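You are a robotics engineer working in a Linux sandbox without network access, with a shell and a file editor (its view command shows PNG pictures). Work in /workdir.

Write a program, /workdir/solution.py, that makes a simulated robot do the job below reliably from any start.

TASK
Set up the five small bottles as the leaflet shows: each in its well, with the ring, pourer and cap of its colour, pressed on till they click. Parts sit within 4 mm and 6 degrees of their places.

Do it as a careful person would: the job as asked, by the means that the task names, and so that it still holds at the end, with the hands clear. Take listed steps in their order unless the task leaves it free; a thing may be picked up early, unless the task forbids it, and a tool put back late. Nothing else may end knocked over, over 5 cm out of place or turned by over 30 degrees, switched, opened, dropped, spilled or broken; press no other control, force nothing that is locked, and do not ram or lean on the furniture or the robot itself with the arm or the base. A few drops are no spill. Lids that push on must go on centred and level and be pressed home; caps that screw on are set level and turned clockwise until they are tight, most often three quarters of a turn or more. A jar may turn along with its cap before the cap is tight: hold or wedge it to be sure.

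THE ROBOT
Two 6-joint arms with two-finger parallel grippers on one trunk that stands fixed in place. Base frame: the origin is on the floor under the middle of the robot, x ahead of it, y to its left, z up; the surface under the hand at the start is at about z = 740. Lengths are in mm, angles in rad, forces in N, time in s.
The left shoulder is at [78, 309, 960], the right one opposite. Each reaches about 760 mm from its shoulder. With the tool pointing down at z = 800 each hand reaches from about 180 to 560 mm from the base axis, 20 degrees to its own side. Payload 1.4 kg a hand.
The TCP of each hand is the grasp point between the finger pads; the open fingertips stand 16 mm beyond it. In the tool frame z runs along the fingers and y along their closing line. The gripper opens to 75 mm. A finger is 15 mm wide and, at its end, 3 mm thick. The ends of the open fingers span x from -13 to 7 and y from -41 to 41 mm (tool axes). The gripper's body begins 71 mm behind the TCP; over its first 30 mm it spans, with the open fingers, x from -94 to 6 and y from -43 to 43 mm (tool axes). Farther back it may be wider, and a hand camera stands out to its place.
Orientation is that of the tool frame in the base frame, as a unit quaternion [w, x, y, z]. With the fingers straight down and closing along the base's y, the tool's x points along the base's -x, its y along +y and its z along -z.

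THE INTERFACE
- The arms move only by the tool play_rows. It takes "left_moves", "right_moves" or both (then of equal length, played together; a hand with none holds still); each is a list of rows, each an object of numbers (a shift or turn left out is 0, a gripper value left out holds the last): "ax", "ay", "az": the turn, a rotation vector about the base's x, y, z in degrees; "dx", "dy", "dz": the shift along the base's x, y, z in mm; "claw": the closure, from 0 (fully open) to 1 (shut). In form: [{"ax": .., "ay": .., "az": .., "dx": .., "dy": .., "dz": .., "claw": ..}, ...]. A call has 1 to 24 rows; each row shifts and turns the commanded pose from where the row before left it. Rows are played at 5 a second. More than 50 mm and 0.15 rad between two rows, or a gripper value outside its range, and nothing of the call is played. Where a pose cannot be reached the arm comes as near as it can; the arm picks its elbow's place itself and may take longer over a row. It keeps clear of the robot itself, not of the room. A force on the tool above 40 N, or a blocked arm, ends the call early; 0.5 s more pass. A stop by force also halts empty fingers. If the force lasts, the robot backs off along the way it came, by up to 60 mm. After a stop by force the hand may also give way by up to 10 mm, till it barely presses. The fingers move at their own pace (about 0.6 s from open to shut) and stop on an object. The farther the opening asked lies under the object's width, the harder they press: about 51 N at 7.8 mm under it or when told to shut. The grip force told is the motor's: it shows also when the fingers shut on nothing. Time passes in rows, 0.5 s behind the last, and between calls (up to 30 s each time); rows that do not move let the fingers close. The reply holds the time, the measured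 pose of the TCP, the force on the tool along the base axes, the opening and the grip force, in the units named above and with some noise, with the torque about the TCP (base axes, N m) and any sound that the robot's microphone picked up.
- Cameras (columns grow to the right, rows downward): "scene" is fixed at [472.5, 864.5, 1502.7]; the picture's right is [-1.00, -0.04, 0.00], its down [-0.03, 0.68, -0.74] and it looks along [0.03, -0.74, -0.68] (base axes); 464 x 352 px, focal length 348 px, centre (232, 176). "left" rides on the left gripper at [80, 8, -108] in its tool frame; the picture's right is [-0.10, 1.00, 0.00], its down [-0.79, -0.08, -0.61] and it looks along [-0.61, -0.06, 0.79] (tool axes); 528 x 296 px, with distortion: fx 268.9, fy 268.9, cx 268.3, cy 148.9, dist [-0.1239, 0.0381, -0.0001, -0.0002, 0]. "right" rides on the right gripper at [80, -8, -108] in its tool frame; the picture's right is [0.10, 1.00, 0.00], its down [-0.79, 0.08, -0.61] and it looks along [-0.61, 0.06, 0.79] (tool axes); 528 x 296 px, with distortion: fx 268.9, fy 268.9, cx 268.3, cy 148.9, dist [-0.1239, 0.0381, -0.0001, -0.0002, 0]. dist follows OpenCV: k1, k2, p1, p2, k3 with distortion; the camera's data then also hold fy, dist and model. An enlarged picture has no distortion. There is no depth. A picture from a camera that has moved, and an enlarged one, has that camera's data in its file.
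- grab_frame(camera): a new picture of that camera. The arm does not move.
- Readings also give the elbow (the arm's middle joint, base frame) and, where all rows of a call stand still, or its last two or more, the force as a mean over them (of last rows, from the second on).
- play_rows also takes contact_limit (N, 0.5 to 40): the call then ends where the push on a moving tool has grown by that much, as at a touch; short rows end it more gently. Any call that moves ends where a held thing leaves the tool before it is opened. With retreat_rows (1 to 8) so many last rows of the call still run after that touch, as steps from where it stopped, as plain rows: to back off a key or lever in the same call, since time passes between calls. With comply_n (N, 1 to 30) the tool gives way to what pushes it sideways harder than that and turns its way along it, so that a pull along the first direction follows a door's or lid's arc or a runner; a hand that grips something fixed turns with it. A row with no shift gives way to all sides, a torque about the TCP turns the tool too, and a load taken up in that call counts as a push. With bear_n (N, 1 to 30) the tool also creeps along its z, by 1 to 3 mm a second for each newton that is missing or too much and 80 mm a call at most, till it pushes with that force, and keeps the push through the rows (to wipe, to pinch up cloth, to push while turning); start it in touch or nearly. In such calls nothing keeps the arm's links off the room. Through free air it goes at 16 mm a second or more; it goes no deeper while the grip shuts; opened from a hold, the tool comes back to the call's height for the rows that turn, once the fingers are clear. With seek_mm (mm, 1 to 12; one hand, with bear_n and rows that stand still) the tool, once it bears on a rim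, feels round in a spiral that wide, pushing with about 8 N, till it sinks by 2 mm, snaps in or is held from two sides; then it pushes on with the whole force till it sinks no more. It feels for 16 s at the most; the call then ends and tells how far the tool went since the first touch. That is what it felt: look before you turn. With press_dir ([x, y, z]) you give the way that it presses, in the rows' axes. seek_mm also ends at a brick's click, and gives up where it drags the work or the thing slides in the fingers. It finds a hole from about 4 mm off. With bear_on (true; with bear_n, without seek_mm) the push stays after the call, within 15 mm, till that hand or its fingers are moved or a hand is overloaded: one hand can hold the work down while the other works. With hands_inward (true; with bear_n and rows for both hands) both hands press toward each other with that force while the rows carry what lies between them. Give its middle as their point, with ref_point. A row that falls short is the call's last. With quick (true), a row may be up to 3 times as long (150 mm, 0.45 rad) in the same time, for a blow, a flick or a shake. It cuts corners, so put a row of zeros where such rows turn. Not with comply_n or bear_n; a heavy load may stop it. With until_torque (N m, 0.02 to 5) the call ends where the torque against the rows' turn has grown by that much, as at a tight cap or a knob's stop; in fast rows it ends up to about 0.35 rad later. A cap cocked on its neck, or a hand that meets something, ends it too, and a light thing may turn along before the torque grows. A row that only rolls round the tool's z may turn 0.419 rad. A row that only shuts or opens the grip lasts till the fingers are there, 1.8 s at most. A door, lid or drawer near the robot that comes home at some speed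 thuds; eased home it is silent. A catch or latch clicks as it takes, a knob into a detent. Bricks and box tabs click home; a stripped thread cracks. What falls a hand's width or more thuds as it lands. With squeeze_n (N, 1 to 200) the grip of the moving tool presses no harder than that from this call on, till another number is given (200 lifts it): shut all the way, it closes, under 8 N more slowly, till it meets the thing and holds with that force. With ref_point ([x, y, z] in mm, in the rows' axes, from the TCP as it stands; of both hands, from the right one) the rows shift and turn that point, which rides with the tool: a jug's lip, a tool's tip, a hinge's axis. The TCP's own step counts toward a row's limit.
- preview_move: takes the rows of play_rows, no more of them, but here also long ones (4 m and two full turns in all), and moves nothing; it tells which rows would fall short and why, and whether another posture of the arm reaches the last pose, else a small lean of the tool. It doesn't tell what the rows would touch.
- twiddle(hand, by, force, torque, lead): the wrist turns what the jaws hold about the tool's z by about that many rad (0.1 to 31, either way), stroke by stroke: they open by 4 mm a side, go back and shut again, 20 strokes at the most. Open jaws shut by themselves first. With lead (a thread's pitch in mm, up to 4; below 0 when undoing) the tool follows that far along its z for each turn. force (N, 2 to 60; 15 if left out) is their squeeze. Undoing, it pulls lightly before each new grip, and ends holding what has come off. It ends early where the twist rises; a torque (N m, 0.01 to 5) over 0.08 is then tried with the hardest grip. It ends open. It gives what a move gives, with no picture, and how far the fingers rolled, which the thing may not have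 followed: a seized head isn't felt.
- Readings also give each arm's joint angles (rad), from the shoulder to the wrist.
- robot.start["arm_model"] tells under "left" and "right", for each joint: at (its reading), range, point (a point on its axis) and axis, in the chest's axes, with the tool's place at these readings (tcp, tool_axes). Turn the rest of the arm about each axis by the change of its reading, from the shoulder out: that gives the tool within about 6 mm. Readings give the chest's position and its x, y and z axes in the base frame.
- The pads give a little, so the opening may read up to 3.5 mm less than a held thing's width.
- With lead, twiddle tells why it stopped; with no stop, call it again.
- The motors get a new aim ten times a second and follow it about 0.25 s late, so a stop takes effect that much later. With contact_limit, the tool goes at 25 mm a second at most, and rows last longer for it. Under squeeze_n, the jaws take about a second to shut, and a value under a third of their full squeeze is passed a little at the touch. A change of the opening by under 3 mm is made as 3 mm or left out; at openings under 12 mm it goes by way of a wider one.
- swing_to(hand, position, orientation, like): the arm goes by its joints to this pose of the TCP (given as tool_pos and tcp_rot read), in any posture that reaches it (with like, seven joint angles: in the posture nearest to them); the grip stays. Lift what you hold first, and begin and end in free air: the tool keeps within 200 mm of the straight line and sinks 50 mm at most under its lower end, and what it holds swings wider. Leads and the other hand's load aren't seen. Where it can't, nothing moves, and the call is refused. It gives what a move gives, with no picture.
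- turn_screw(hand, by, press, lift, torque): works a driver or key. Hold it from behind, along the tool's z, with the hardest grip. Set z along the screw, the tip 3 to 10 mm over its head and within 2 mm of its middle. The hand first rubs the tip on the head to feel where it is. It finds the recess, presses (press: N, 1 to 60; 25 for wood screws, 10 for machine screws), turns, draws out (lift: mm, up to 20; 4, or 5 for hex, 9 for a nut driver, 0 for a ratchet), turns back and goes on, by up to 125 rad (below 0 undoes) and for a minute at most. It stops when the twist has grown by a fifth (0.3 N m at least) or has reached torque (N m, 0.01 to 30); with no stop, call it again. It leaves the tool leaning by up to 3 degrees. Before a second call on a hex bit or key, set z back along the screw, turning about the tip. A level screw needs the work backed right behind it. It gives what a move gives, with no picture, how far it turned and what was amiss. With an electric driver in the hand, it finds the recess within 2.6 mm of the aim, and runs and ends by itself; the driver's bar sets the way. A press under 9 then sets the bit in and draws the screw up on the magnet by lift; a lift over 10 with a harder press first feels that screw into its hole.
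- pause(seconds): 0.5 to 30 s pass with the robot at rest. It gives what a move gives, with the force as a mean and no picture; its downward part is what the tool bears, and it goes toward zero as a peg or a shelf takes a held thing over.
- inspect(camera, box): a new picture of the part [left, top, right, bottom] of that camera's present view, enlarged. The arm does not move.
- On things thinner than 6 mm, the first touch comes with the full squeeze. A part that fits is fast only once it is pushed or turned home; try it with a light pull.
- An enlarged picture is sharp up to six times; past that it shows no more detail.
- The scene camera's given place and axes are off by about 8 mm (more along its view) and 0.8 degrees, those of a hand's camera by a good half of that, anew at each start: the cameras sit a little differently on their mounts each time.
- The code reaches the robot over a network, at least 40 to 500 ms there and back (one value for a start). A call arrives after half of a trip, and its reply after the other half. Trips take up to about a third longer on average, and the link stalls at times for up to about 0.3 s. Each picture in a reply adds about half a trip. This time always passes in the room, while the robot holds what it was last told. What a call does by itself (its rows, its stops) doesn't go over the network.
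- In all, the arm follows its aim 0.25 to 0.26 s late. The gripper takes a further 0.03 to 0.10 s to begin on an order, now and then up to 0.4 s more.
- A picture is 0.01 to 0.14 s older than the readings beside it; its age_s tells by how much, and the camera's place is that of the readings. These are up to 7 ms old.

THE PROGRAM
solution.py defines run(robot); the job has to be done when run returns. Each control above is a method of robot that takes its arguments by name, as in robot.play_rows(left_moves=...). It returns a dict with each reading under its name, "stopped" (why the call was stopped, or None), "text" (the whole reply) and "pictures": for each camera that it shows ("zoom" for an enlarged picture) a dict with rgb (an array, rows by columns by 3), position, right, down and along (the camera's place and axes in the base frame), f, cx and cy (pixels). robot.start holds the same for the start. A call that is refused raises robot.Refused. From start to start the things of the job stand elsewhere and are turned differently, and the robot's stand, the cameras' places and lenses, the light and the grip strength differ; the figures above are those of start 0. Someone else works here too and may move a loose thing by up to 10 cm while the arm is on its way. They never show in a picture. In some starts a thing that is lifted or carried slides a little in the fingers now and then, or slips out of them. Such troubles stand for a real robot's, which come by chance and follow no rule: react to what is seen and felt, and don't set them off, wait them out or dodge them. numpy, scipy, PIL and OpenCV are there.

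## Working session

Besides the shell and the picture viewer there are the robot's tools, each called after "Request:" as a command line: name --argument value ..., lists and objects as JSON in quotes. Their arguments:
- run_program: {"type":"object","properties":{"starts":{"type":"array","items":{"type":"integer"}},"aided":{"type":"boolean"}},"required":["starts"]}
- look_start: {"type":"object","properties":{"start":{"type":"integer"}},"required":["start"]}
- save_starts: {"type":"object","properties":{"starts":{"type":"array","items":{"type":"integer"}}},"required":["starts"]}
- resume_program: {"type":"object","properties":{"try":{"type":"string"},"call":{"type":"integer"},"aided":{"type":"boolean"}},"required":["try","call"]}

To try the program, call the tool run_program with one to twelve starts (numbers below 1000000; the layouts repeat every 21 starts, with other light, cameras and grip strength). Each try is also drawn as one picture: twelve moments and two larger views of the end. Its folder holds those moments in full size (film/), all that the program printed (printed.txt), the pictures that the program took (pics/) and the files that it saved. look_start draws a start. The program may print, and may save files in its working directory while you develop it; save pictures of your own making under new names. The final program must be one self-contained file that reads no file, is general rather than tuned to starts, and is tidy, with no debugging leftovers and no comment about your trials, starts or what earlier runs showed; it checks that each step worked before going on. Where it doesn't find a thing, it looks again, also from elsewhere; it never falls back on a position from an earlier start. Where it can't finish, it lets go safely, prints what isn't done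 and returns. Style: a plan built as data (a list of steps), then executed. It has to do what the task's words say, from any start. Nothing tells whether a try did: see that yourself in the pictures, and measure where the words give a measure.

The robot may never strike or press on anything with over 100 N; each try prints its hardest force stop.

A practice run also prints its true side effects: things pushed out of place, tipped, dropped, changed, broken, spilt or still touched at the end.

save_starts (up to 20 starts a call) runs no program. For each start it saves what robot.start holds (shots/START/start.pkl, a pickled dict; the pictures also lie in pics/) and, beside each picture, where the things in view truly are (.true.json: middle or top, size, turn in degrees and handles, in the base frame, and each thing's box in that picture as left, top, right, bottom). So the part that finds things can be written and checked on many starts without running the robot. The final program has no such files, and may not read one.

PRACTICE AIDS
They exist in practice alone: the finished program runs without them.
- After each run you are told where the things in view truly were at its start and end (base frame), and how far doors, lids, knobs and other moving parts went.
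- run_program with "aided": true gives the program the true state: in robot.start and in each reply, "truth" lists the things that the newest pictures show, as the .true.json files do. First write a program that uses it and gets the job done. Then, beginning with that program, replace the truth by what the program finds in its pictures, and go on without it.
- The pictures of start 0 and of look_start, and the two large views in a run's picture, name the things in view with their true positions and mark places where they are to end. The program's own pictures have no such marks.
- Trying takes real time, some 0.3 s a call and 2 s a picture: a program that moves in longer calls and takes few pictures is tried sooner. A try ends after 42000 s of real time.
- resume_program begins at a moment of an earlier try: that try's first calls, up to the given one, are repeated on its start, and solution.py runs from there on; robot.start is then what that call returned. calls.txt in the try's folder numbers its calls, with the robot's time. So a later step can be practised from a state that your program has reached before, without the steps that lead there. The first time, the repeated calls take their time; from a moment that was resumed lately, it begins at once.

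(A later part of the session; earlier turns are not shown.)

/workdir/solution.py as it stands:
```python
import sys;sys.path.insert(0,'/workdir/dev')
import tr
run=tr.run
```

```bash
cd /workdir; cat src/c_vision.py
```

```text
# ---------------------------------------------------------------- pictures and shapes

# The order of the wells on the leaflet and on the rack's strip, from left to right.
COLOURS = ('orange', 'red', 'purple', 'green', 'blue')
# How clearly a pixel has a colour (above 0 maybe, above 1 surely), from log(red / green) and log(blue / green).
TINTS = {
    'orange': lambda u, v, light: np.where(light > 175, np.minimum((u - 0.36) / 0.3, (-v - 0.1 - 0.28 * u) / 0.4),
                                           np.minimum((u - 0.54) / 0.15, (-v - 0.2 - 0.28 * u) / 0.3)),
    'red': lambda u, v, light: np.minimum((u - 0.34 + 0.9 * np.minimum(v + 0.05, 0)) / 0.45,
                                          np.minimum(v + 0.22 + 0.28 * u, 0.14 - v) / 0.1),
    'purple': lambda u, v, light: np.minimum((v - 0.16) / 0.25, (u - 0.06) / 0.15),
    'green': lambda u, v, light: np.minimum((-u - 0.14) / 0.3, (0.2 * u - v - 0.1) / 0.1),
    'blue': lambda u, v, light: np.minimum((v - 0.1) / 0.25, (0.03 - u) / 0.15),
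}
DARKEST = {'orange': 48, 'red': 36, 'purple': 12, 'green': 12, 'blue': 12}      # the rack is a dark orange
TABLE_RGB = np.array([205.0, 193.0, 163.0])
SURE, LIKELY = 0.8, 0.66        # scores of recognise()
FLOORS = (TABLE, WELL_FLOOR, RACK_TOP, BLOCK_TOP)


@dataclass(frozen=True)
class Shape:
    """A turned part. Heights run along its axis, from the face on which it sits when fitted."""
    coloured: np.ndarray    # convex pieces of its coloured outline, three (height, radius) circles each
    middle: float           # the height of the middle of that outline
    solid: tuple            # (from, to, radius) cylinders that make up all of it
    rests: tuple            # (height of its origin, rise of its axis) for the ways in which it can rest


SHAPES = {
    'bottle': Shape(np.array([[(26, 25.1), (60, 25.1), (100, 25.1)]]), 63,
                    ((0, 112, 25.2), (112, 126, 20), (126, 154, 12)), ((0, 90), (25, 0))),
    'ring': Shape(np.array([[(0, 18.7), (15.4, 18.7), (16, 18.1)]]), 8,
                  ((0, 16, 18.7),), ((0, 90), (18.7, 0))),
    'pourer': Shape(np.array([[(-20, 6.1), (-16, 6.5), (2, 6.5)], [(0, 15.3), (2, 15.3), (4, 15.3)],
                              [(2, 10.8), (8, 10.8), (16, 10.8)]]
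                             + [[(z - 1.4, 6.5), (z, 8.2), (z + 1.4, 6.5)] for z in (-14.5, -10.55, -6.6, -2.65)]), 0,
                    ((-20, 0, 8.2), (0, 4, 15.3), (4, 16, 10.8), (16, 41, 4.8)), ((15.8, -18), (20, 90))),
    'cap': Shape(np.array([[(0, 9.3), (3, 9.3), (4, 8.4)], [(0, 8.45), (29, 8.0), (31, 5.0)]]), 15,
                 ((0, 31, 9.0),), ((9.3, -2), (0, 90), (31, -90))),
}


def camera_frame(picture):
    u, _, v = np.linalg.svd(np.array([picture['right'], picture['down'], picture['along']], float).T)
    return pose(u @ v, picture['position'])


class Lens:
    def __init__(self, picture):
        self.f, self.centre = picture['f'], np.array([picture['cx'], picture['cy']]) - 0.5
        self.bend = (0.0, 0.0) if picture.get('dist') is None else picture['dist'][:2]
        self.size = np.array(picture['rgb'].shape[1::-1])

    def stretch(self, xy):
        square = (xy * xy).sum(-1, keepdims=True)
        return 1 + self.bend[0] * square + self.bend[1] * square ** 2

    def rays(self, pixels):
        """Where the pixels' rays meet the plane at depth 1."""
        xy = seen = (np.asarray(pixels, float) - self.centre) / self.f
        for _ in range(8):
            xy = seen / self.stretch(xy)
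        return xy

    def pixels(self, camera, points):
        local = (np.asarray(points, float) - camera[:3, 3]) @ camera[:3, :3]
        xy = np.where(local[..., 2:] > 1, np.clip(local[..., :2] / np.maximum(local[..., 2:], 1), -3, 3), 3)
        return xy * self.stretch(xy) * self.f + self.centre

    def shows(self, pixels, border=0):
        return np.all((pixels >= border) & (pixels <= self.size - 1 - border), axis=-1)


class Viewpoint:
    """The readings at which a picture was taken; its place follows the arm's latest calibration."""

    def __init__(self, arm, picture):
        self.arm, self.q, self.torque = arm, arm.q.copy(), arm.load_torque(arm.q)
        self.mount = inverse(chain(arm.side, arm.reading)[0]) @ camera_frame(picture)

    def camera(self, build=None):
        build = build or self.arm.build
        return build.tool(self.q, self.torque) @ build.mount_error @ self.mount


def filled(mask, share):
    """A mask without its holes, and without inlets whose radius is under this share of its size."""
    radius = share * np.sqrt(np.count_nonzero(mask)) + 0.5
    grown = cv2.distanceTransform(1 - mask, cv2.DIST_L2, cv2.DIST_MASK_PRECISE) <= radius
    closed = mask | (cv2.distanceTransform(grown.astype(np.uint8), cv2.DIST_L2, cv2.DIST_MASK_PRECISE) > radius)
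    return cv2.drawContours(closed, cv2.findContours(closed, cv2.RETR_EXTERNAL, cv2.CHAIN_APPROX_SIMPLE)[0], -1, 1, -1)


class Picture:
    """A new picture of a hand's camera, whole or enlarged."""

    def __init__(self, arm, box=None):
        if box is None:
            data = arm.robot.grab_frame(camera=arm.name)['pictures'][arm.name]
        else:
            data = arm.robot.inspect(camera=arm.name, box=[int(v) for v in box])['pictures']['zoom']
        self.arm, self.lens, self.viewpoint = arm, Lens(data), Viewpoint(arm, data)
        self.raw = np.asarray(data['rgb'])
        self.develop()

    def develop(self):
        """Takes over the arm's latest calibration."""
        self.camera = self.viewpoint.camera()
        self.forget()

    def forget(self):
        for name in ('image', 'tint'):
            self.__dict__.pop(name, None)

    @cached_property
    def image(self):
        return cv2.GaussianBlur(self.raw * self.arm.gains, (0, 0), 0.7)

    @cached_property
    def tint(self):
        red, green, blue = cv2.split(np.log(self.image + 5))
        return red - green, blue - green, self.image[..., 0]

    def pixels(self, points):
        return self.lens.pixels(self.camera, points)

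    def directions(self, pixels):
        xy = self.lens.rays(pixels)
        return np.concatenate([xy, np.ones_like(xy[..., :1])], -1) @ self.camera[:3, :3].T

    def at_height(self, pixels, height):
        """Where the pixels' rays meet a level plane."""
        rays = self.directions(pixels)
        return self.camera[:3, 3] + rays * (height - self.camera[2, 3]) / np.minimum(rays[..., 2:], -1e-3)

    def sample(self, pixels, layer=None):
        pixels = pixels.astype(np.float32)
        return cv2.remap(self.image if layer is None else layer, pixels[..., 0], pixels[..., 1], cv2.INTER_LINEAR,
                         borderMode=cv2.BORDER_REPLICATE)

    def blobs(self, colour, least=12):
        """Masks of the patches of one colour, with their holes and the inlets of print and gloss filled."""
        strength = np.minimum(TINTS[colour](*self.tint), (self.image.max(2) - DARKEST[colour]) / 12)
        count, labels, stats, _ = cv2.connectedComponentsWithStats((strength > 0).astype(np.uint8))
        areas, cores = stats[:, cv2.CC_STAT_AREA], np.bincount(labels[strength > 1], minlength=count)
        masks, taken = [], np.zeros(labels.shape, np.uint8)
        for label in sorted(np.flatnonzero((areas >= least) & (cores >= np.maximum(3, 0.1 * areas))), key=lambda k: -areas[k]):
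            mask = (labels == label).astype(np.uint8)
            if label == 0 or taken[mask > 0].mean() > 0.5:
                continue
            masks.append(filled(mask, 0.075))
            taken |= masks[-1]
        return masks

    def outline(self, mask, count=140):
        """Rays through a mask's edge, to a fraction of a pixel, and the colour just outside each."""
        points, normals = [], []
        for contour in cv2.findContours(mask, cv2.RETR_EXTERNAL, cv2.CHAIN_APPROX_NONE)[0]:
            line = ndimage.gaussian_filter1d(contour[:, 0].astype(float), 1.5, axis=0, mode='wrap')
            along = np.roll(line, -2, 0) - np.roll(line, 2, 0)
            points.append(line)
            normals.append(along[:, ::-1] * (-1, 1) / (np.linalg.norm(along, axis=1, keepdims=True) + 1e-9))
        points, normals = np.vstack(points + [np.zeros((0, 2))]), np.vstack(normals + [np.zeros((0, 2))])
        keep = np.flatnonzero(self.lens.shows(points, 4))
        if len(keep) < 8:
            return np.zeros((0, 2)), np.zeros((0, 3))
        keep = keep[np.unique(np.linspace(0, len(keep) - 1, count).astype(int))]
        points, normals, steps = points[keep], normals[keep], np.arange(-3, 4.01, 0.5)
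        colours = self.sample(points[:, None] + normals[:, None] * steps[:, None])
        change = ((colours[:, 2:] - colours[:, :-2]) ** 2).sum(2) * np.exp(-((steps[1:-1] - 0.5) / 3) ** 2)
        change = np.maximum(change - 0.5 * change.max(1, keepdims=True), 0) + 1e-9
        return self.lens.rays(points + normals * (change @ steps[1:-1] / change.sum(1))[:, None]), colours[:, -1]


def balance(picture):
    """Sets a camera's gains so that the table top, the commonest bright surface, has its own colour."""
    pixels = picture.raw[:picture.raw.shape[0] // 2].reshape(-1, 3).astype(float)
    value = pixels.max(1)
    bright = pixels[(value >= np.percentile(value, 65)) & (pixels.min(1) > 0.56 * value)]
    if len(bright) > 2000:
        picture.arm.gains = (TABLE_RGB / np.median(bright, axis=0)).astype(np.float32)
        picture.develop()


FAN = np.linspace(0, 2 * np.pi, 72, endpoint=False)


def tangents(pieces, origins, axes):
    """Lines that touch the outline of each convex piece, for several poses in the camera's frame."""
    centres = origins[:, None, None] + pieces[..., :1] * axes[:, None, None]
    discs = (np.eye(3) - axes[:, :, None] * axes[:, None])[:, None, None] * pieces[..., 1, None, None] ** 2
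    conics = discs - centres[..., None] * centres[..., None, :]
    conics = conics / conics[..., 2:, 2:]
    middle = conics[..., :2, 2]
    spread = middle[..., None] * middle[..., None, :] - conics[..., :2, :2]

    def support(angles):
        c, s = np.cos(angles)[:, :, None], np.sin(angles)[:, :, None]
        square = spread[..., 0, :1] * c * c + 2 * spread[..., 0, 1:] * c * s + spread[..., 1, 1:] * s * s
        return middle[..., :1] * c + middle[..., 1:] * s + np.sqrt(np.maximum(square, 0))

    angles = np.broadcast_to(FAN, centres.shape[:2] + FAN.shape)
    reach = support(angles)
    lead = reach[:, :, :-1] - reach[:, :, 1:]
    after = np.roll(lead, -1, 3)
    crossing = FAN + FAN[1] * np.clip(lead / (lead - after + 1e-15), 0, 1)
    flanks = np.concatenate([np.take_along_axis(crossing, flip.argmax(3)[..., None], 3)[..., 0]
                             for flip in ((lead < 0) & (after >= 0), (lead >= 0) & (after < 0))], 2)
    angles = np.concatenate([angles, flanks], 2)
    return np.stack([np.cos(angles), np.sin(angles), -np.concatenate([reach.max(2), support(flanks).max(2)], 2)], 3)


def outside(kind, camera, origins, axes, rays, nearby=False):
    """How far outside a part's coloured outline each ray passes (at depth 1), for each pose.

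    With nearby, all poses are taken to be next to the first, which is much faster."""
    origins, axes = (np.atleast_2d(origins) - camera[:3, 3]) @ camera[:3, :3], np.atleast_2d(axes) @ camera[:3, :3]
    rays, pieces = np.c_[rays, np.ones(len(rays))], SHAPES[kind].coloured

    def distance(some):
        lines = tangents(some, origins, axes)
        if not nearby:
            return (lines @ rays.T).max(2).min(1)
        first = lines[0] @ rays.T
        piece = first.max(1).argmin(0)
        return (lines[:, piece, first.argmax(1)[piece, np.arange(len(rays))]] * rays).sum(2)

    result = distance(pieces)
    if kind == 'bottle':        # A label is a band: the end that faces the camera is open.
        eye = -origins[0] @ axes[0]
        for end, faces in ((pieces[:, :1], eye < pieces[0, 0, 0]), (pieces[:, 2:], eye > pieces[0, 2, 0])):
            if faces:
                result = np.maximum(result, -distance(np.repeat(end, 3, axis=1)))
    return result


@dataclass
class Fit:
    kind: str
    origin: np.ndarray
    axis: np.ndarray
    misfit: float = 1.0         # 0 if all outline points lie on the model, 1 if none do
    covered: float = 0.0        # mm of outline that agree with the model
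    spread: np.ndarray = None   # covariance of the middle
    rest: tuple = None          # the height of its origin and the rise of its axis, where it is known to rest

    @property
    def middle(self):
        return self.origin + SHAPES[self.kind].middle * self.axis

    @property
    def convincing(self):
        return self.misfit < 0.5 and self.covered > (70 if self.kind == 'bottle' else 32)

    def moved(self, frame):
        return replace(self, origin=apply(frame, self.origin), axis=frame[:3, :3] @ self.axis)

    def rested(self, middle):
        """This part exactly as it must rest, with its middle over the given place."""
        height, rise = self.rest
        axis = level(heading(self.axis)) * np.cos(rise) + UP * np.sin(rise)
        return replace(self, origin=np.r_[(middle - SHAPES[self.kind].middle * axis)[:2], height], axis=axis)


def fit_outline(picture, rays, guess, shift, swing, rise, coarse=3.0, across=None, pivot=None):
    """Fits a part's pose to outline rays. The guess is trusted to within shift (mm along the base axes, at the
    pivot's height), swing (rad, about the vertical or towards 'across') and rise (rad, at right angles to that)."""
    height, camera = SHAPES[guess.kind].middle if pivot is None else pivot, picture.camera
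    anchor = guess.origin + height * guess.axis
    depth = (guess.middle - camera[:3, 3]) @ camera[:3, 2]
    if across is None:
        across = np.cross(UP, guess.axis) if abs(guess.axis[2]) < 0.9 else camera[:3, 0]
    second = unit(np.cross(guess.axis, across))
    tilts = np.array([np.cross(second, guess.axis), second])
    prior = np.diag(1 / np.r_[np.broadcast_to(shift, 3), swing, rise] ** 2)
    probes = np.vstack([np.zeros(5), np.diag([0.01, 0.01, 0.01, 5e-4, 5e-4])])
    fine = max(0.1, 0.45 * depth / picture.lens.f)
    state = np.zeros(5)
    for scale in np.geomspace(max(coarse, fine), fine, 4):
        for _ in range(4):
            states = state + probes
            axes = guess.axis + states[:, 3:] @ tilts
            axes /= np.linalg.norm(axes, axis=1, keepdims=True)
            gaps = outside(guess.kind, camera, anchor + states[:, :3] - height * axes, axes, rays, True) * depth
            slopes = (gaps[1:] - gaps[0]).T / probes[1:].sum(1)
            weights = min(1, 30 / len(rays)) / (1 + (gaps[0] / (2 * scale)) ** 2) ** 2 / scale ** 2
            information = slopes.T @ (slopes * weights[:, None]) + prior
            step = np.linalg.solve(information, slopes.T @ (weights * gaps[0]) + prior @ state)
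            state -= step
            if np.abs(slopes @ step).max() < 0.15 * scale:
                break
    axis = unit(guess.axis + state[3:] @ tilts)
    origin = anchor + state[:3] - height * axis
    gaps = outside(guess.kind, camera, origin, axis, rays)[0] * depth
    agree = np.abs(gaps) < 3 * fine + 0.2
    spacing = np.median(np.linalg.norm(np.diff(rays, axis=0), axis=1)) * depth
    return Fit(guess.kind, origin, axis, float(np.mean(gaps ** 2 / (gaps ** 2 + (2 * fine + 0.2) ** 2))),
               agree.sum() * spacing, np.linalg.inv(information)[:3, :3])


def overlap(picture, fit, mask):
    """The share that a mask and a part's outline have in common, as far as the picture goes."""
    left, top, width, height = cv2.boundingRect(mask)
    pixels = np.stack(np.meshgrid(np.linspace(left - 0.6 * width, left + 1.6 * width, 48),
                                  np.linspace(top - 0.6 * height, top + 1.6 * height, 48)), 2).reshape(-1, 2)
    pixels = pixels[picture.lens.shows(pixels)].round().astype(int)
    model = outside(fit.kind, picture.camera, fit.origin, fit.axis, picture.lens.rays(pixels))[0] < 0
    seen = mask[pixels[:, 1], pixels[:, 0]] > 0
    return (model & seen).sum() / max((model | seen).sum(), 1)


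def recognise(picture, patch, floors, doubt, kinds=tuple(SHAPES)):
    """The resting part that explains a patch best, as (score, fit).

    floors(place) tells at which heights parts can rest; doubt is how far off the picture's own height may be."""
    centre, eye = np.argwhere(patch).mean(0)[::-1], picture.camera[:3, 3]
    found, outlines = [], {}
    for kind in kinds:
        shape = SHAPES[kind]
        for (lift, rise), floor in itertools.product(shape.rests, FLOORS):
            in_hole = (kind, rise) == ('pourer', 90)
            if in_hole and floor != WELL_FLOOR:
                continue
            inlets = 0.16 if kind == 'bottle' else 0.25 if in_hole else 0       # left by the print, or by the spout
            if inlets not in outlines:
                mask = filled(patch, inlets) if inlets else patch
                outlines[inlets] = mask, picture.outline(mask)[0]
            (mask, rays), rise = outlines[inlets], rise * DEG
            middle = picture.at_height(centre, floor + lift + shape.middle * np.sin(rise))
            depth = (middle - eye) @ picture.camera[:3, 2]
            area = mask.sum() * (depth / picture.lens.f) ** 2 * depth / norm(middle - eye)
            least, most = {'bottle': (900, 5200), 'ring': (380, 1700), 'pourer': (380, 1400), 'cap': (170, 850)}[kind]
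            if len(rays) < 12 or not least < area < most or depth > 1000 or floor not in floors(middle):
                continue
            turns = [0.0] if abs(rise) > 1 else np.arange(16) * np.pi / 8
            axes = np.array([level(turn) * np.cos(rise) + UP * np.sin(rise) for turn in turns])
            costs = np.array([np.minimum(np.abs(outside(kind, picture.camera, middle - shape.middle * axis, axis, rays))
                                         * depth, 6).mean() for axis in axes])
            best = int(costs.argmin())
            if costs[best] > (5.2 if kind == 'bottle' else 3.2):
                continue
            dips = np.where(np.abs((np.arange(len(axes)) - best + 8) % 16 - 8) > 2, costs, np.inf)
            others = {'cap': [(best + 8) % 16], 'pourer': [int(dips.argmin())]}.get(kind, []) if len(axes) > 1 else []
            for axis in axes[[best] + others]:
                guess = Fit(kind, middle - shape.middle * axis, axis)
                fit = fit_outline(picture, rays, guess, (40, 40, doubt), 0.5 if len(axes) > 1 else doubt / 250,
                                  doubt / 250, 8.0 if kind == 'bottle' else 3.0)
                strain = ((fit.middle[2] - middle[2]) / (doubt + 0.015 * (eye[2] - middle[2]))) ** 2 \
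                    + ((np.arcsin(fit.axis[2]) - rise) / (0.05 + doubt / 200)) ** 2
                fit.rest = floor + lift, rise
                found.append((overlap(picture, fit, mask) - 0.5 * fit.misfit - 0.01 * strain, fit))
    return max(found, key=lambda item: item[0], default=(0.0, None))


def zoom_box(lens, pixels, border=1.25, most=6):
    """The part of a camera's view, enlarged at most so many times, that holds these pixels."""
    low, high = pixels.min(0), pixels.max(0)
    share = np.clip(((high - low) * border + 10) / lens.size, 1 / most, 0.98).max()
    half = lens.size * share / 2
    centre = np.clip((low + high) / 2, half, lens.size - half)
    return np.r_[centre - half, centre + half].round()


def rim_points(fit):
    """Points round a part's coloured outline."""
    first = unit(np.cross(fit.axis, (0.31, 0.53, 0.79)))
    circle = np.outer(np.cos(FAN[::6]), first) + np.outer(np.sin(FAN[::6]), np.cross(fit.axis, first))
    circles = SHAPES[fit.kind].coloured.reshape(-1, 2)
    return (fit.origin + circles[:, :1, None] * fit.axis + circles[:, 1:, None] * circle).reshape(-1, 3)


def close_up(arm, fits, border=1.5):
    pixels = arm.lens.pixels(arm.tool @ arm.camera_in_tool, np.vstack([rim_points(fit) for fit in fits]))
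    return Picture(arm, zoom_box(arm.lens, np.clip(pixels, 0, arm.lens.size), border))


def refind(picture, colour, guess, shift, swing, rise, reach=6.0, beside=(), **options):
    """Fits a part that is within reach (mm) of where it is expected; it may be partly hidden.

    Outline that belongs to the parts beside it, or borders on the fingers, is left out."""
    depth = (guess.middle - picture.camera[:3, 3]) @ picture.camera[:3, 2]
    masks = picture.blobs(colour, 25)
    if not masks or depth < 40:
        return None
    rays, behind = picture.outline(np.max(masks, axis=0), 700)
    own = behind.max(1) > 62
    for other in beside if len(rays) else ():
        if (other.middle - picture.camera[:3, 3]) @ picture.camera[:3, 2] > 70:
            own &= outside(other.kind, picture.camera, other.origin, other.axis, rays)[0] * depth > 1.0
    rays, fit = rays[own], None
    for _ in range(3 if len(rays) >= 15 else 0):
        near = rays[np.abs(outside(guess.kind, picture.camera, guess.origin, guess.axis, rays)[0]) * depth < reach]
        if len(near) < 15:
            break
        fit = fit_outline(picture, near[::1 + len(near) // 250], guess, shift, swing, rise, reach / 2, **options)
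        if norm(fit.middle - guess.middle) < 0.4 * reach:
            break
        guess = fit
    return fit


# ---------------------------------------------------------------- self-calibration

FINGERTIPS = np.array([(6.2, -38.9, 16), (6.2, 38.9, 16)])


def fingertip_picture(arm):
    return Picture(arm, zoom_box(arm.lens, arm.lens.pixels(arm.mount, FINGERTIPS), 1.2))


def locate_camera(arm, pictures):
    """Finds where a camera sits from the open fingertips, which are all that stays dark in its pictures."""
    lens, mount = pictures[0].lens, arm.mount
    dark = np.max([picture.raw.max(2) for picture in pictures], axis=0) < 105
    labels = ndimage.label(cv2.morphologyEx(dark.astype(np.uint8), cv2.MORPH_OPEN, np.ones((3, 3))))[0]
    columns, crosses, wanted = np.flatnonzero(labels[-1]), [], []
    for tip in FINGERTIPS if len(columns) else ():
        column = lens.pixels(mount, tip)[0]
        pixels = np.argwhere(labels == labels[-1, columns[np.abs(columns - column).argmin()]])[:, ::-1]
        pixels = pixels[np.abs(pixels[:, 0] - column) < 0.1 * lens.f]
        if len(pixels) < 200:
            return
        rays = np.c_[lens.rays(pixels), np.ones(len(pixels))] @ mount[:3, :3].T
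        _, y, z = (mount[:3, 3] + rays * (tip[0] - mount[0, 3]) / rays[:, :1]).T
        end = np.sort(z)[-6]
        crosses.append(np.cross(np.eye(3), unit((tip[0], y[np.abs(z - end + 1.9) < 1.1].mean(), end) - mount[:3, 3])))
        wanted.append(crosses[-1] @ (tip - mount[:3, 3]))
    if crosses:
        shift = np.linalg.lstsq(np.vstack(crosses), np.concatenate(wanted), rcond=None)[0]
        if norm(shift) < 25:
            arm.usual[Build.MOUNT][:3] = shift
            arm.build = Build(arm.side, arm.usual)


@dataclass
class Sighting:
    colour: str
    viewpoint: Viewpoint
    local: Fit              # in the camera's frame
    score: float

    @property
    def key(self):
        return self.local.kind, self.colour

    @property
    def fit(self):
        return self.local.moved(self.viewpoint.camera())


def calibrate(arms, sightings, rounds=3):
    """Fits both arms' Build so that the sightings of each part agree; gives where the parts are."""
    size = len(Build.USUAL)
    marks = list(dict.fromkeys(s.key for s in sightings))
    views = list(dict.fromkeys(s.viewpoint for s in sightings))
    numbers = np.array([(arm.build.numbers - arm.usual) / Build.SPREAD for arm in arms])
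    columns = 2 * size + 3 * len(marks)
    prior = np.zeros((2 * size + 6, columns))
    prior[:2 * size, :2 * size] = np.eye(2 * size)
    prior[2 * size:, Build.BASE], prior[2 * size:, size:][:, Build.BASE] = np.eye(6), -np.eye(6)
    for _ in range(rounds):
        cameras = {}
        for index, arm in enumerate(arms):
            builds = [Build(arm.side, arm.usual + (numbers[index] + probe) * Build.SPREAD)
                      for probe in np.vstack([np.zeros(size), 1e-3 * np.eye(size)])]
            cameras.update({view: np.array([view.camera(build) for build in builds]) for view in views if view.arm is arm})
        slopes, gaps = np.zeros((len(sightings), 4, columns)), np.zeros((len(sightings), 4))
        for row, sighting in enumerate(sightings):
            frames, first = cameras[sighting.viewpoint], arms.index(sighting.viewpoint.arm) * size
            points = frames[:, :3, :3] @ sighting.local.middle + frames[:, :3, 3]
            ray, mark = unit(points[0] - frames[0, :3, 3]), 2 * size + 3 * marks.index(sighting.key)
            side = unit(np.cross(ray, frames[0, :3, 1]))
            trust = np.array([side / 0.9, np.cross(ray, side) / 0.7, ray / (1 + 0.015 * norm(sighting.local.middle))])
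            slopes[row, :3, first:first + size] = trust @ (points[1:] - points[0]).T / 1e-3
            slopes[row, :3, mark:mark + 3], slopes[row, 3, mark + 2] = -trust, 1.0
            gaps[row] = np.r_[trust @ points[0], -sighting.local.rested(points[0]).middle[2]]
        start = np.r_[numbers.ravel(), np.zeros(3 * len(marks))]
        weights = np.ones(len(sightings))
        for scale in (30, 15, 8, 5, 3, 3, 3, 3):
            system = np.vstack([(slopes * weights[:, None, None]).reshape(-1, columns), prior])
            wanted = -np.r_[(gaps * weights[:, None]).ravel(), prior @ start]
            change = np.linalg.solve(system.T @ system + 1e-9 * np.eye(columns), system.T @ wanted)
            misses = np.linalg.norm(gaps + slopes @ change, axis=1)
            weights = 1 / np.sqrt(1 + (misses / scale) ** 4)
        numbers += change[:2 * size].reshape(2, size)
    for arm, own in zip(arms, numbers):
        arm.build = Build(arm.side, arm.usual + own * Build.SPREAD)
    return dict(zip(marks, change[2 * size:].reshape(-1, 3)))
```

```bash
cd /workdir; cat src/d_scene.py; cat dev/tr.py; cat dev/ed.py; cat build.py
```

```text
# ---------------------------------------------------------------- what is on the table

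# Postures from which one arm sees all that it can reach, high above the bottles; from the inside out.
SURVEY = np.array([(49, 25, 59, 72, 112, 8), (37, 4, 97, 72, 77, 83), (23, 32, 66, 76, 96, -14),
                   (16, -3, 102, 72, 100, 31), (5, 9, 81, 80, 98, -16), (4, 4, 98, 72, 96, -35),
                   (-3, 6, 94, 49, 92, 3), (-9, 8, 98, 71, 77, 40), (-28, -2, 123, 1, 84, 67),
                   (-30, 21, 75, 79, 92, -47), (-32, 16, 79, 77, 85, 0), (-52, 24, 68, 77, 100, -85)]) * DEG


def enlargements(whole, colours):
    """Yields (colour, picture, mask) for the coloured patches of a picture, the small ones enlarged."""
    tile, small = whole.lens.size / 3, []
    for colour in colours:
        for mask in whole.blobs(colour):
            left, top, width, height = cv2.boundingRect(mask)
            box = np.array([(left, top), (left + width, top + height)])
            spot = whole.at_height(box.mean(0), TABLE + 10)
            reach = norm(spot - whole.camera[:3, 3])
            if not whole.lens.shows(box, 2).all() or reach > 950 or mask.sum() * (reach / whole.lens.f) ** 2 < 120:
                continue
            if np.any(box[1] - box[0] > 0.7 * tile):
                yield colour, whole, mask
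            else:
                small.append((colour, box))
    while small:
        def inside(corner):
            return [item for item in small if np.all((item[1] >= corner + 1) & (item[1] <= corner + tile - 1))]

        corners = [np.clip((a[0, 0] - 5, b[0, 1] - 5), 0, whole.lens.size - tile).round() for _, a in small for _, b in small]
        group = max(map(inside, corners), key=len) or small[:1]
        small = [item for item in small if not any(item is member for member in group)]
        zoom = Picture(whole.arm, zoom_box(whole.lens, np.vstack([box for _, box in group]), 1.1, 4))
        for colour in {colour for colour, _ in group}:
            for mask in zoom.blobs(colour, 100):
                pixel = whole.pixels(zoom.camera[:3, 3] + 300 * zoom.directions(np.argwhere(mask).mean(0)[::-1]))
                if any(own == colour and np.all((box[0] <= pixel) & (pixel <= box[1])) for own, box in group):
                    yield colour, zoom, mask


def plan_view(pictures, points, pale=False):
    """The median colour that the pictures show at a grid of points; black where none shows them.

    With pale, strong colours do not count."""
    views = []
    for arm in {picture.arm for picture in pictures}:
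        own = [picture for picture in pictures if picture.arm is arm]
        clear = cv2.erode((np.max([picture.raw.max(2) for picture in own], axis=0) > 110).astype(np.uint8), np.ones((7, 7)))
        for picture in own:
            pixels, rays = picture.pixels(points), points - picture.camera[:3, 3]
            good = picture.lens.shows(pixels, 1) & (picture.sample(pixels, clear) > 0) \
                & (np.linalg.norm(rays, axis=2) < -2.6 * rays[..., 2])
            rgb = picture.sample(pixels)
            good &= rgb.min(2) >= 0.64 * pale * rgb.max(2)
            views.append(np.where(good[..., None], rgb, np.float32(np.inf)))
    views = np.sort(views, axis=0)
    count = np.isfinite(views).sum(0)[None]
    middle = (np.take_along_axis(views, count // 2 % len(views), 0) + np.take_along_axis(views, (count - 1) // 2, 0))[0] / 2
    return np.where(count[0] > 0, middle, 0)


def grid(frame, xs, ys):
    x, y = np.meshgrid(xs, ys)
    return apply(frame, np.stack([x, y, 0 * x], 2))


def within(x, y, left, right, near, far):
    return (left < x) & (x < right) & (near < y) & (y < far)


def match_pattern(pictures, centre, reach, feature, pattern, size, turns=(0, 2 * np.pi), pale=False):
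    """The level frame, within reach of a centre, in which a pattern of weights that is size mm across
    matches a feature of the plan view best. Gives (score, frame)."""
    step, found = 5.0, []
    span = np.arange(-(size // 10), size // 10 + 1) * step
    xs = np.arange(-reach - size / 2, reach + size / 2, step)
    seen = feature(plan_view(pictures, grid(pose(np.eye(3), centre), xs, xs), pale)).astype(np.float32)
    for turn in np.arange(*turns, 3 * DEG):
        weights = pattern(*np.moveaxis(grid(pose(rot_z(-turn), 0), span, span)[..., :2], 2, 0)).astype(np.float32)
        match = cv2.filter2D(seen, -1, weights / np.abs(weights).sum(), borderType=cv2.BORDER_CONSTANT)
        match *= np.hypot(xs, xs[:, None]) < reach
        row, column = np.unravel_index(match.argmax(), match.shape)
        found.append((match[row, column], turn, xs[column], xs[row]))
    _, turn, x, y = max(found)
    frame = pose(rot_z(turn), centre + (x, y, 0))
    xs, ys = np.arange(-size / 2, size / 2), np.arange(-120.0, 120.0)
    seen = feature(plan_view(pictures, grid(frame, xs, ys), pale))
    x, y = np.meshgrid(xs, ys)
    weights = np.mean([pattern(x + shift, y + shift) for shift in np.arange(-0.4, 0.5, 0.2)], axis=0)
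    x, y, weights = x[weights != 0], y[weights != 0], weights[weights != 0]

    def loss(change):
        c, s = np.cos(change[2] / 150), np.sin(change[2] / 150)
        where = [s * x + c * y + change[1] - ys[0], c * x - s * y + change[0] - xs[0]]
        return -ndimage.map_coordinates(seen, where, order=1) @ weights / np.abs(weights).sum()

    best = optimize.minimize(loss, np.zeros(3), method='Nelder-Mead',
                             options={'initial_simplex': np.vstack([np.zeros(3), 2 * np.eye(3)]), 'xatol': 0.05})
    return -best.fun, frame @ pose(rot_z(best.x[2] / 150), (*best.x[:2], 0))


def holes(x, y, pitch):
    """The distance from the nearest of five places in a row."""
    return np.hypot(x - pitch * np.clip(np.round(x / pitch), -2, 2), y)


def find_rack(pictures):
    """Its frame lies in the middle well's mouth; x runs to the right as seen from the white strip."""
    def feature(rgb):
        return np.clip(rgb[..., 1] / 80 - 1.7, -1.5, 1) * (rgb[..., 1] > 0)

    def pattern(x, y):
        strip, rim = within(x, y, -180.3, 180.3, -61.1, -34.5), holes(x, y, WELL_PITCH) - 26.8
        edges = np.where(strip, 3.0 * ~within(x, y, -175.3, 175.3, -56.1, -39.5), -3.0 * within(x, y, -185.3, 185.3, -66.1, -29.5))
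        body = np.where(within(x, y, -186, 186, -29, 34), -0.5, 0.5 * within(x, y, -186, 186, 40, 100))
        return edges + body + 4 * np.sign(rim) * (np.abs(rim) < 2.5)
    return match_pattern(pictures, np.array([480, 100, RACK_TOP]), 420, feature, pattern, 440)


def find_block(pictures):
    def feature(rgb):
        return np.where(rgb[..., 0] > 100, np.clip((rgb[..., 0] - rgb[..., 2]) / (rgb[..., 0] + 30) / 0.08 - 3.4, -1, 1), -1)

    def pattern(x, y):
        return np.where(within(x, y, -120, 120, -24, 24), 1.0 - 5 * (holes(x, y, 46) < 9), -1.0 * within(x, y, -132, 132, -36, 36))
    return match_pattern(pictures, np.array([450, 0, BLOCK_TOP]), 500, feature, pattern, 290)


def find_leaflet(pictures, rack):
    """Its frame lies in the middle of its foot, with y to the back. It is greyer than the table."""
    def feature(rgb):
        grey, pale = np.log((rgb[..., 2] + 5) / (rgb[..., 0] + 5)), rgb.min(2) > 90
        return np.interp(grey - np.median(grey[pale]), (-0.1, 0.08, 0.17, 0.24), (-1, 1, 1, 0)) * pale

    def pattern(x, y):
        return np.where(within(x, y, -210, 210, 0, 70), 1.0, -1.0 * within(x, y, -250, 250, -52, 40))
    facing = heading(rack[:3, 0]) + np.array([-45, 45]) * DEG
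    return match_pattern(pictures, np.r_[rack[:2, 3], TABLE], 300, feature, pattern, 540, facing, True)


def find_table(pictures):
    """Places on the table top, each as x, y and its distance from the table's edge."""
    points = grid(pose(np.eye(3), (0, 0, TABLE)), np.arange(100, 900, 5.0), np.arange(-800, 900, 5.0))
    tint = np.log((plan_view(pictures, points) + 5) / (TABLE_RGB + 5))
    bare = (tint.mean(2) > -0.4) & (np.ptp(tint, axis=2) < 0.16)
    labels = ndimage.label(ndimage.binary_opening(bare, iterations=2))[0]
    top = filled(np.pad(labels == np.bincount(labels[labels > 0], minlength=1).argmax(), 20).astype(np.uint8), 0.08)
    inside = 5 * cv2.distanceTransform(top, cv2.DIST_L2, 5)[20:-20, 20:-20]
    return np.dstack([points[..., :2], inside])[::3, ::3][inside[::3, ::3] > 0]


class Scene:
    """What is known of the table: the furniture's frames, and each part's pose under its (kind, colour)."""

    def __init__(self, arms):
        self.arms, self.things, self.fitted = arms, {}, set()
        self.rack = self.block = self.leaflet = self.table = None
        self.failures, self.last_seen = Counter(), {}

    def well(self, colour):
        return apply(self.rack, ((COLOURS.index(colour) - 2) * WELL_PITCH, 0, WELL_FLOOR - RACK_TOP))

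    def place(self, key):
        """A part as it stands when it is fitted."""
        kind, colour = key
        below = self.things['bottle', colour].origin if ('bottle', colour) in self.fitted else self.well(colour)
        return Fit(kind, np.r_[below[:2], SEATS[kind].height], UP)

    def space(self, without=None):
        return Space(self, [fit for key, fit in self.things.items() if key != without])

    def outlook(self, key):
        """The room that there will be when a part's turn has come."""
        kinds = list(SHAPES)
        turn = kinds.index(key[0])
        return Space(self, [self.place(other) for other in itertools.product(kinds[:turn + 1], COLOURS) if other != key]
                     + [fit for (kind, _), fit in self.things.items() if kinds.index(kind) > turn])

    def floors(self, place):
        if self.rack is None:
            return [TABLE]
        x, y, _ = apply(inverse(self.rack), place)
        if within(x, y, -185, 185, -62, 32):
            return [WELL_FLOOR, RACK_TOP] if holes(x, y, WELL_PITCH) < 30 else [RACK_TOP]
        return [WELL_FLOOR, BLOCK_TOP] if within(*apply(inverse(self.block), place)[:2], -115, 115, -19, 19) else [TABLE]

    def sweep(self, arm):
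        """Pictures from all survey postures: the whole views, and the coloured patches with their pictures."""
        wholes, tips, patches = [], [], []
        for index, q in enumerate(SURVEY):
            arm.follow([q])
            arm.rest()
            wholes.append(Picture(arm))
            if index == 0:
                balance(wholes[0])
            patches += enlargements(wholes[-1], COLOURS)
            if index % 2 == 0:
                tips.append(fingertip_picture(arm))
            for picture in wholes + [patch[1] for patch in patches]:
                picture.forget()
        arm.follow([PARK])
        locate_camera(arm, tips)
        return wholes, patches

    def survey(self):
        """Looks over the whole table with both hands, which also calibrates them."""
        wholes, sightings, doubtful = [], [], []
        for arm in self.arms[1:]:
            arm.follow([PARK])
        for arm in self.arms:
            views, patches = self.sweep(arm)
            wholes += views
            for colour, picture, mask in patches:
                picture.develop()
                score, fit = recognise(picture, mask, self.floors, 12.0)
                if score > SURE:
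                    sightings.append(Sighting(colour, picture.viewpoint, fit.moved(inverse(picture.camera)), score))
                else:
                    doubtful.append((colour, picture, mask))
                picture.forget()
        if len(sightings) < 20:
            raise Trouble('too few parts were seen')
        for key, place in calibrate(self.arms, sightings).items():
            best = max((sighting for sighting in sightings if sighting.key == key), key=lambda sighting: sighting.score)
            self.things[key] = best.fit.rested(place if norm(place - best.fit.middle) < 8 else best.fit.middle)
        for picture in wholes:
            picture.develop()
        self.table, self.block, (score, self.rack) = find_table(wholes), find_block(wholes)[1], find_rack(wholes)
        self.leaflet = find_leaflet(wholes, self.rack)[1]
        if score < 0.25:
            raise Trouble('the rack was not seen')
        self.add_missing(doubtful)

    def claimed(self, key, fit):
        """Whether another known part of the same colour is where this one seems to be."""
        return any(colour == key[1] and kind != key[0] and norm(other.middle - fit.middle) < (40 if kind == 'bottle' else 15)
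                   for (kind, colour), other in self.things.items())

    def add_missing(self, patches):
        """Takes the best of the patches that may show a part whose place is not known."""
        found = []
        for colour, picture, mask in patches:
            if any((kind, colour) not in self.things for kind in SHAPES):
                picture.develop()
                found.append((*recognise(picture, mask, self.floors, 2.5), colour))
                picture.forget()
        for score, fit, colour in sorted(found, key=lambda item: -item[0]):
            if score > LIKELY and (fit.kind, colour) not in self.things and not self.claimed((fit.kind, colour), fit):
                self.things[fit.kind, colour] = fit.rested(fit.middle)

    def beside(self, key):
        return [fit for (kind, colour), fit in self.things.items() if colour == key[1] and kind != key[0]]

    def measure(self, arm, key):
        """A close look at a loose part where it was last seen; None if it is not there."""
        (kind, colour), guess = key, self.things[key]
        picture = close_up(arm, [guess], 1.3 if kind == 'bottle' else 1.9)
        found = [recognise(picture, mask, self.floors, 1.5, (kind,)) for mask in picture.blobs(colour, 150)]
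        score, fit = max((item for item in found if item[0] > LIKELY and not self.claimed(key, item[1])),
                         key=lambda item: item[0], default=(0.0, None))
        if score < SURE:
            swing = 0.01 if abs(guess.axis[2]) > 0.9 else 0.15
            partly = refind(picture, colour, fit or guess, (4, 4, 1.5), swing, 0.01, 6, self.beside(key))
            if partly and partly.convincing:
                fit = replace(partly, rest=(fit or guess).rest)
        return fit and fit.rested(fit.middle)

    def watch_bottles(self, arm):
        """Notes the loose bottles in view that are not where they were."""
        loose = [colour for colour in COLOURS if ('bottle', colour) not in self.fitted]
        picture = Picture(arm) if loose else None
        for colour in loose:
            for mask in picture.blobs(colour, 300):
                score, fit = recognise(picture, mask, self.floors, 2.5, ('bottle',))
                known = self.things.get(('bottle', colour))
                if score > SURE and (known is None or norm(known.middle - fit.middle) > 12):
                    self.things['bottle', colour] = fit.rested(fit.middle)
"""dev harness: tracing, checkpoints, resume"""
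import sys;sys.path.insert(0,'/workdir/dev')
import core,pickle,time,traceback,os,builtins
from core import *
np.set_printoptions(precision=1,suppress=True,linewidth=200)
NAMES=dict(zip(('vodka','schnapps','puree','cordial','syrup'),COLOURS))
def key_of(n):
    w=n.split();return (w[-1],NAMES.get(w[1]) if w[-1]=='bottle' else w[0])
class Proxy:
    def __init__(s,r,n=0): s.r=r;s.start=r.start;s.Refused=r.Refused;s.n=n;s.t=0;s.truth={};s.pics=0
    def __getattr__(s,name):
        def call(**k):
            r=getattr(s.r,name)(**k);s.n+=1;s.t=r.get('time_s',s.t);s.last=r
            if r.get('truth') is not None: s.truth={key_of(t['name']):t for t in r['truth'] if len(t['name'].split())>1}
            extra=[l for l in r['text'].split('\n') if l.strip() and not l.startswith(('left_','right_','chest','time_s','left joints','right joints'))]
            if extra and name in('play_rows','swing_to','pause'): log('   >>',' | '.join(extra)[:260])
            return r
        return call
R=None;LOG=None;T0=time.time()
def log(*a): print('%4d %5.0f'%(R.n,R.t),*a,file=LOG,flush=True)
def say(*a): builtins.print('[%d]'%R.n,*a);log('!!',*a)
core.print=say
def wrap(cls,name,before=None,after=None):
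    f=getattr(cls,name)
    def g(*a,**k):
        if before: before(*a,**k)
        r=f(*a,**k)
        if after: after(r,*a,**k)
        return r
    setattr(cls,name,g)
def fd(f): return 'None' if f is None else '%s %s ax %s mis %.2f cov %.0f'%(f.kind,f.origin,(f.axis*100).round().astype(int),f.misfit,f.covered)
def hd(h): return '%s %s%s c%.1f gap%.0f'%(h.arm.name,h.grip and h.grip.slant,'e' if h.grip and h.grip.endwise else '',h.cost,h.gap) if h else 'none'
def tc(k): return np.array(R.truth[k]['centre']) if k in R.truth else None
wrap(Worker,'pick',lambda w,p,h,l:log('pick',p.key,hd(h),'relay' if l else ''),lambda r,w,p,h,l:log(' picked gap',h.arm.gap,fd(h.arm.held)))
wrap(Scene,'measure',None,lambda r,s,a,k:log(' measure',fd(r),'was',s.things[k].origin))
wrap(Worker,'reach',None,lambda r,w,a,t,s:log(' reached err',t[:3,3]-a.tool[:3,3],'turn %.1f'%(norm(rotvec(t[:3,:3]@a.tool[:3,:3].T))/DEG)))
wrap(Worker,'put_down',lambda w,p:log('put_down'),lambda r,w,p:log(' left at',fd(w.scene.things[p.key])))
wrap(Worker,'put_in',lambda w,p:log('put_in'))
wrap(Worker,'press',lambda w,p:log('press'))
wrap(Worker,'search',lambda w,k,n=None:log('search',k,n),lambda r,w,k,n=None:log(' found',fd(w.scene.things[k])))
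wrap(Worker,'inspect',None,lambda r,w,p,a,t:log(' inspect',a.name,fd(r),'off',r.origin-p.place.origin))
wrap(Worker,'sight',None,lambda r,w,p,o:log(' sight',r-o,'held',fd(w.carried[0].held)))
_refind=core.refind
def refind(picture,colour,guess,*a,**k):
    f=_refind(picture,colour,guess,*a,**k)
    log('    refind',guess.kind,'None' if f is None else 'd %s tilt %.1f mis %.2f cov %.0f'%(f.middle-guess.middle,angle(f.axis,guess.axis)/DEG,f.misfit,f.covered))
    if KEEP: pickle.dump((picture.raw,picture.lens,picture.camera,picture.arm.gains,colour,guess,a,k,f),open('rf_%04d_%s.pkl'%(R.n,guess.kind),'wb'))
    return f
core.refind=refind;KEEP=True
def pre_lower(w,p,o):
    a,k,g=w.carried;h=a.held.moved(a.tool);s=''
    if R.truth:
        R.grab_frame(camera='scene');c=tc(k);b=tc(('bottle',k[1]))
        mid={'bottle':77,'ring':8,'pourer':10.5,'cap':15.5}[k[0]]
        if c is not None and b is not None and k[0]!='bottle': s='true rel %s est %s'%(c-b-(0,0,h.origin[2]+mid-822.5),(h.origin+mid*h.axis-o)*(1,1,0))
    log(' hover',h.origin-o,'lean %.1f'%(angle(h.axis,UP)/DEG),s)
wrap(Worker,'lower_in',pre_lower,lambda r,w,p,o:log(' lowered',r,apply(w.carried[0].tool,w.carried[0].held.origin)-o))
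wrap(Arm,'push',None,lambda r,a,q,f,*x:norm(f)>9 and log('   push %.0f'%norm(f),a.tool[:3,3]))
def save(w,name,*more):
    rb=w.robot;w.robot=None
    for a in w.arms: a.robot=None
    pickle.dump((R.n,w,*more),open(name,'wb'));w.robot=rb
    for a in w.arms: a.robot=rb
_co=core.carry_out;PLAN=[]
def carry_out(w,st):
    if st in PLAN: save(w,'ck_%04d.pkl'%R.n,PLAN)
    log('=====',st.action,st.key,'real %.0f'%(time.time()-T0));r=_co(w,st)
    if r: PLAN.remove(st)
    return r
core.carry_out=carry_out
_mp=core.make_plan
def make_plan(w):
    p=_mp(w);PLAN[:]=[s for s in p if ONLY(s)];log('rack',w.scene.rack[:2,3],heading(w.scene.rack[:3,0])/DEG,'lost',[(k,c) for k in SHAPES for c in COLOURS if (k,c) not in w.scene.things]);return list(PLAN)
core.make_plan=make_plan
ONLY=lambda s:True
def run(robot,resume=None):
    global R,LOG
    LOG=open('trace.txt','w');R=Proxy(robot)
    try:
        if resume is None: return core.run(R)
        R.n,w,plan=pickle.load(open(resume,'rb'));w.robot=R
        for a in w.arms: a.robot=R
        PLAN[:]=[s for s in plan if ONLY(s)];execute(w,list(PLAN));w.withdraw()
    except Exception: builtins.print(traceback.format_exc()[-1200:]);log(traceback.format_exc())
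    finally: builtins.print('calls',R.n,'sim %.0f real %.0f cpu %.0f'%(R.t,time.time()-T0,time.process_time()))
def sub(f,a,b,n=1):
    f='/workdir/src/'+{'a':'a_geometry','b':'b_arm','c':'c_vision','d':'d_scene','e':'e_planning','f':'f_skills','g':'g_job'}[f]+'.py'
    s=open(f).read();assert s.count(a)>=1,(f,a);assert n==0 or s.count(a)==n,(s.count(a),a);open(f,'w').write(s.replace(a,b))
def span(f,a,b,new):
    f='/workdir/src/'+{'a':'a_geometry','b':'b_arm','c':'c_vision','d':'d_scene','e':'e_planning','f':'f_skills','g':'g_job'}[f]+'.py'
    s=open(f).read();assert s.count(a)==1,(s.count(a),a);i=s.index(a);j=len(s) if b is None else s.index(b,i+1);open(f,'w').write(s[:i]+new+s[j:])
import glob,sys
src='\n\n'.join(open(f).read() for f in sorted(glob.glob('/workdir/src/*.py')))
open('/workdir/dev/core.py','w').write(src)
if 'final' in sys.argv: open('/workdir/solution.py','w').write(src)
```

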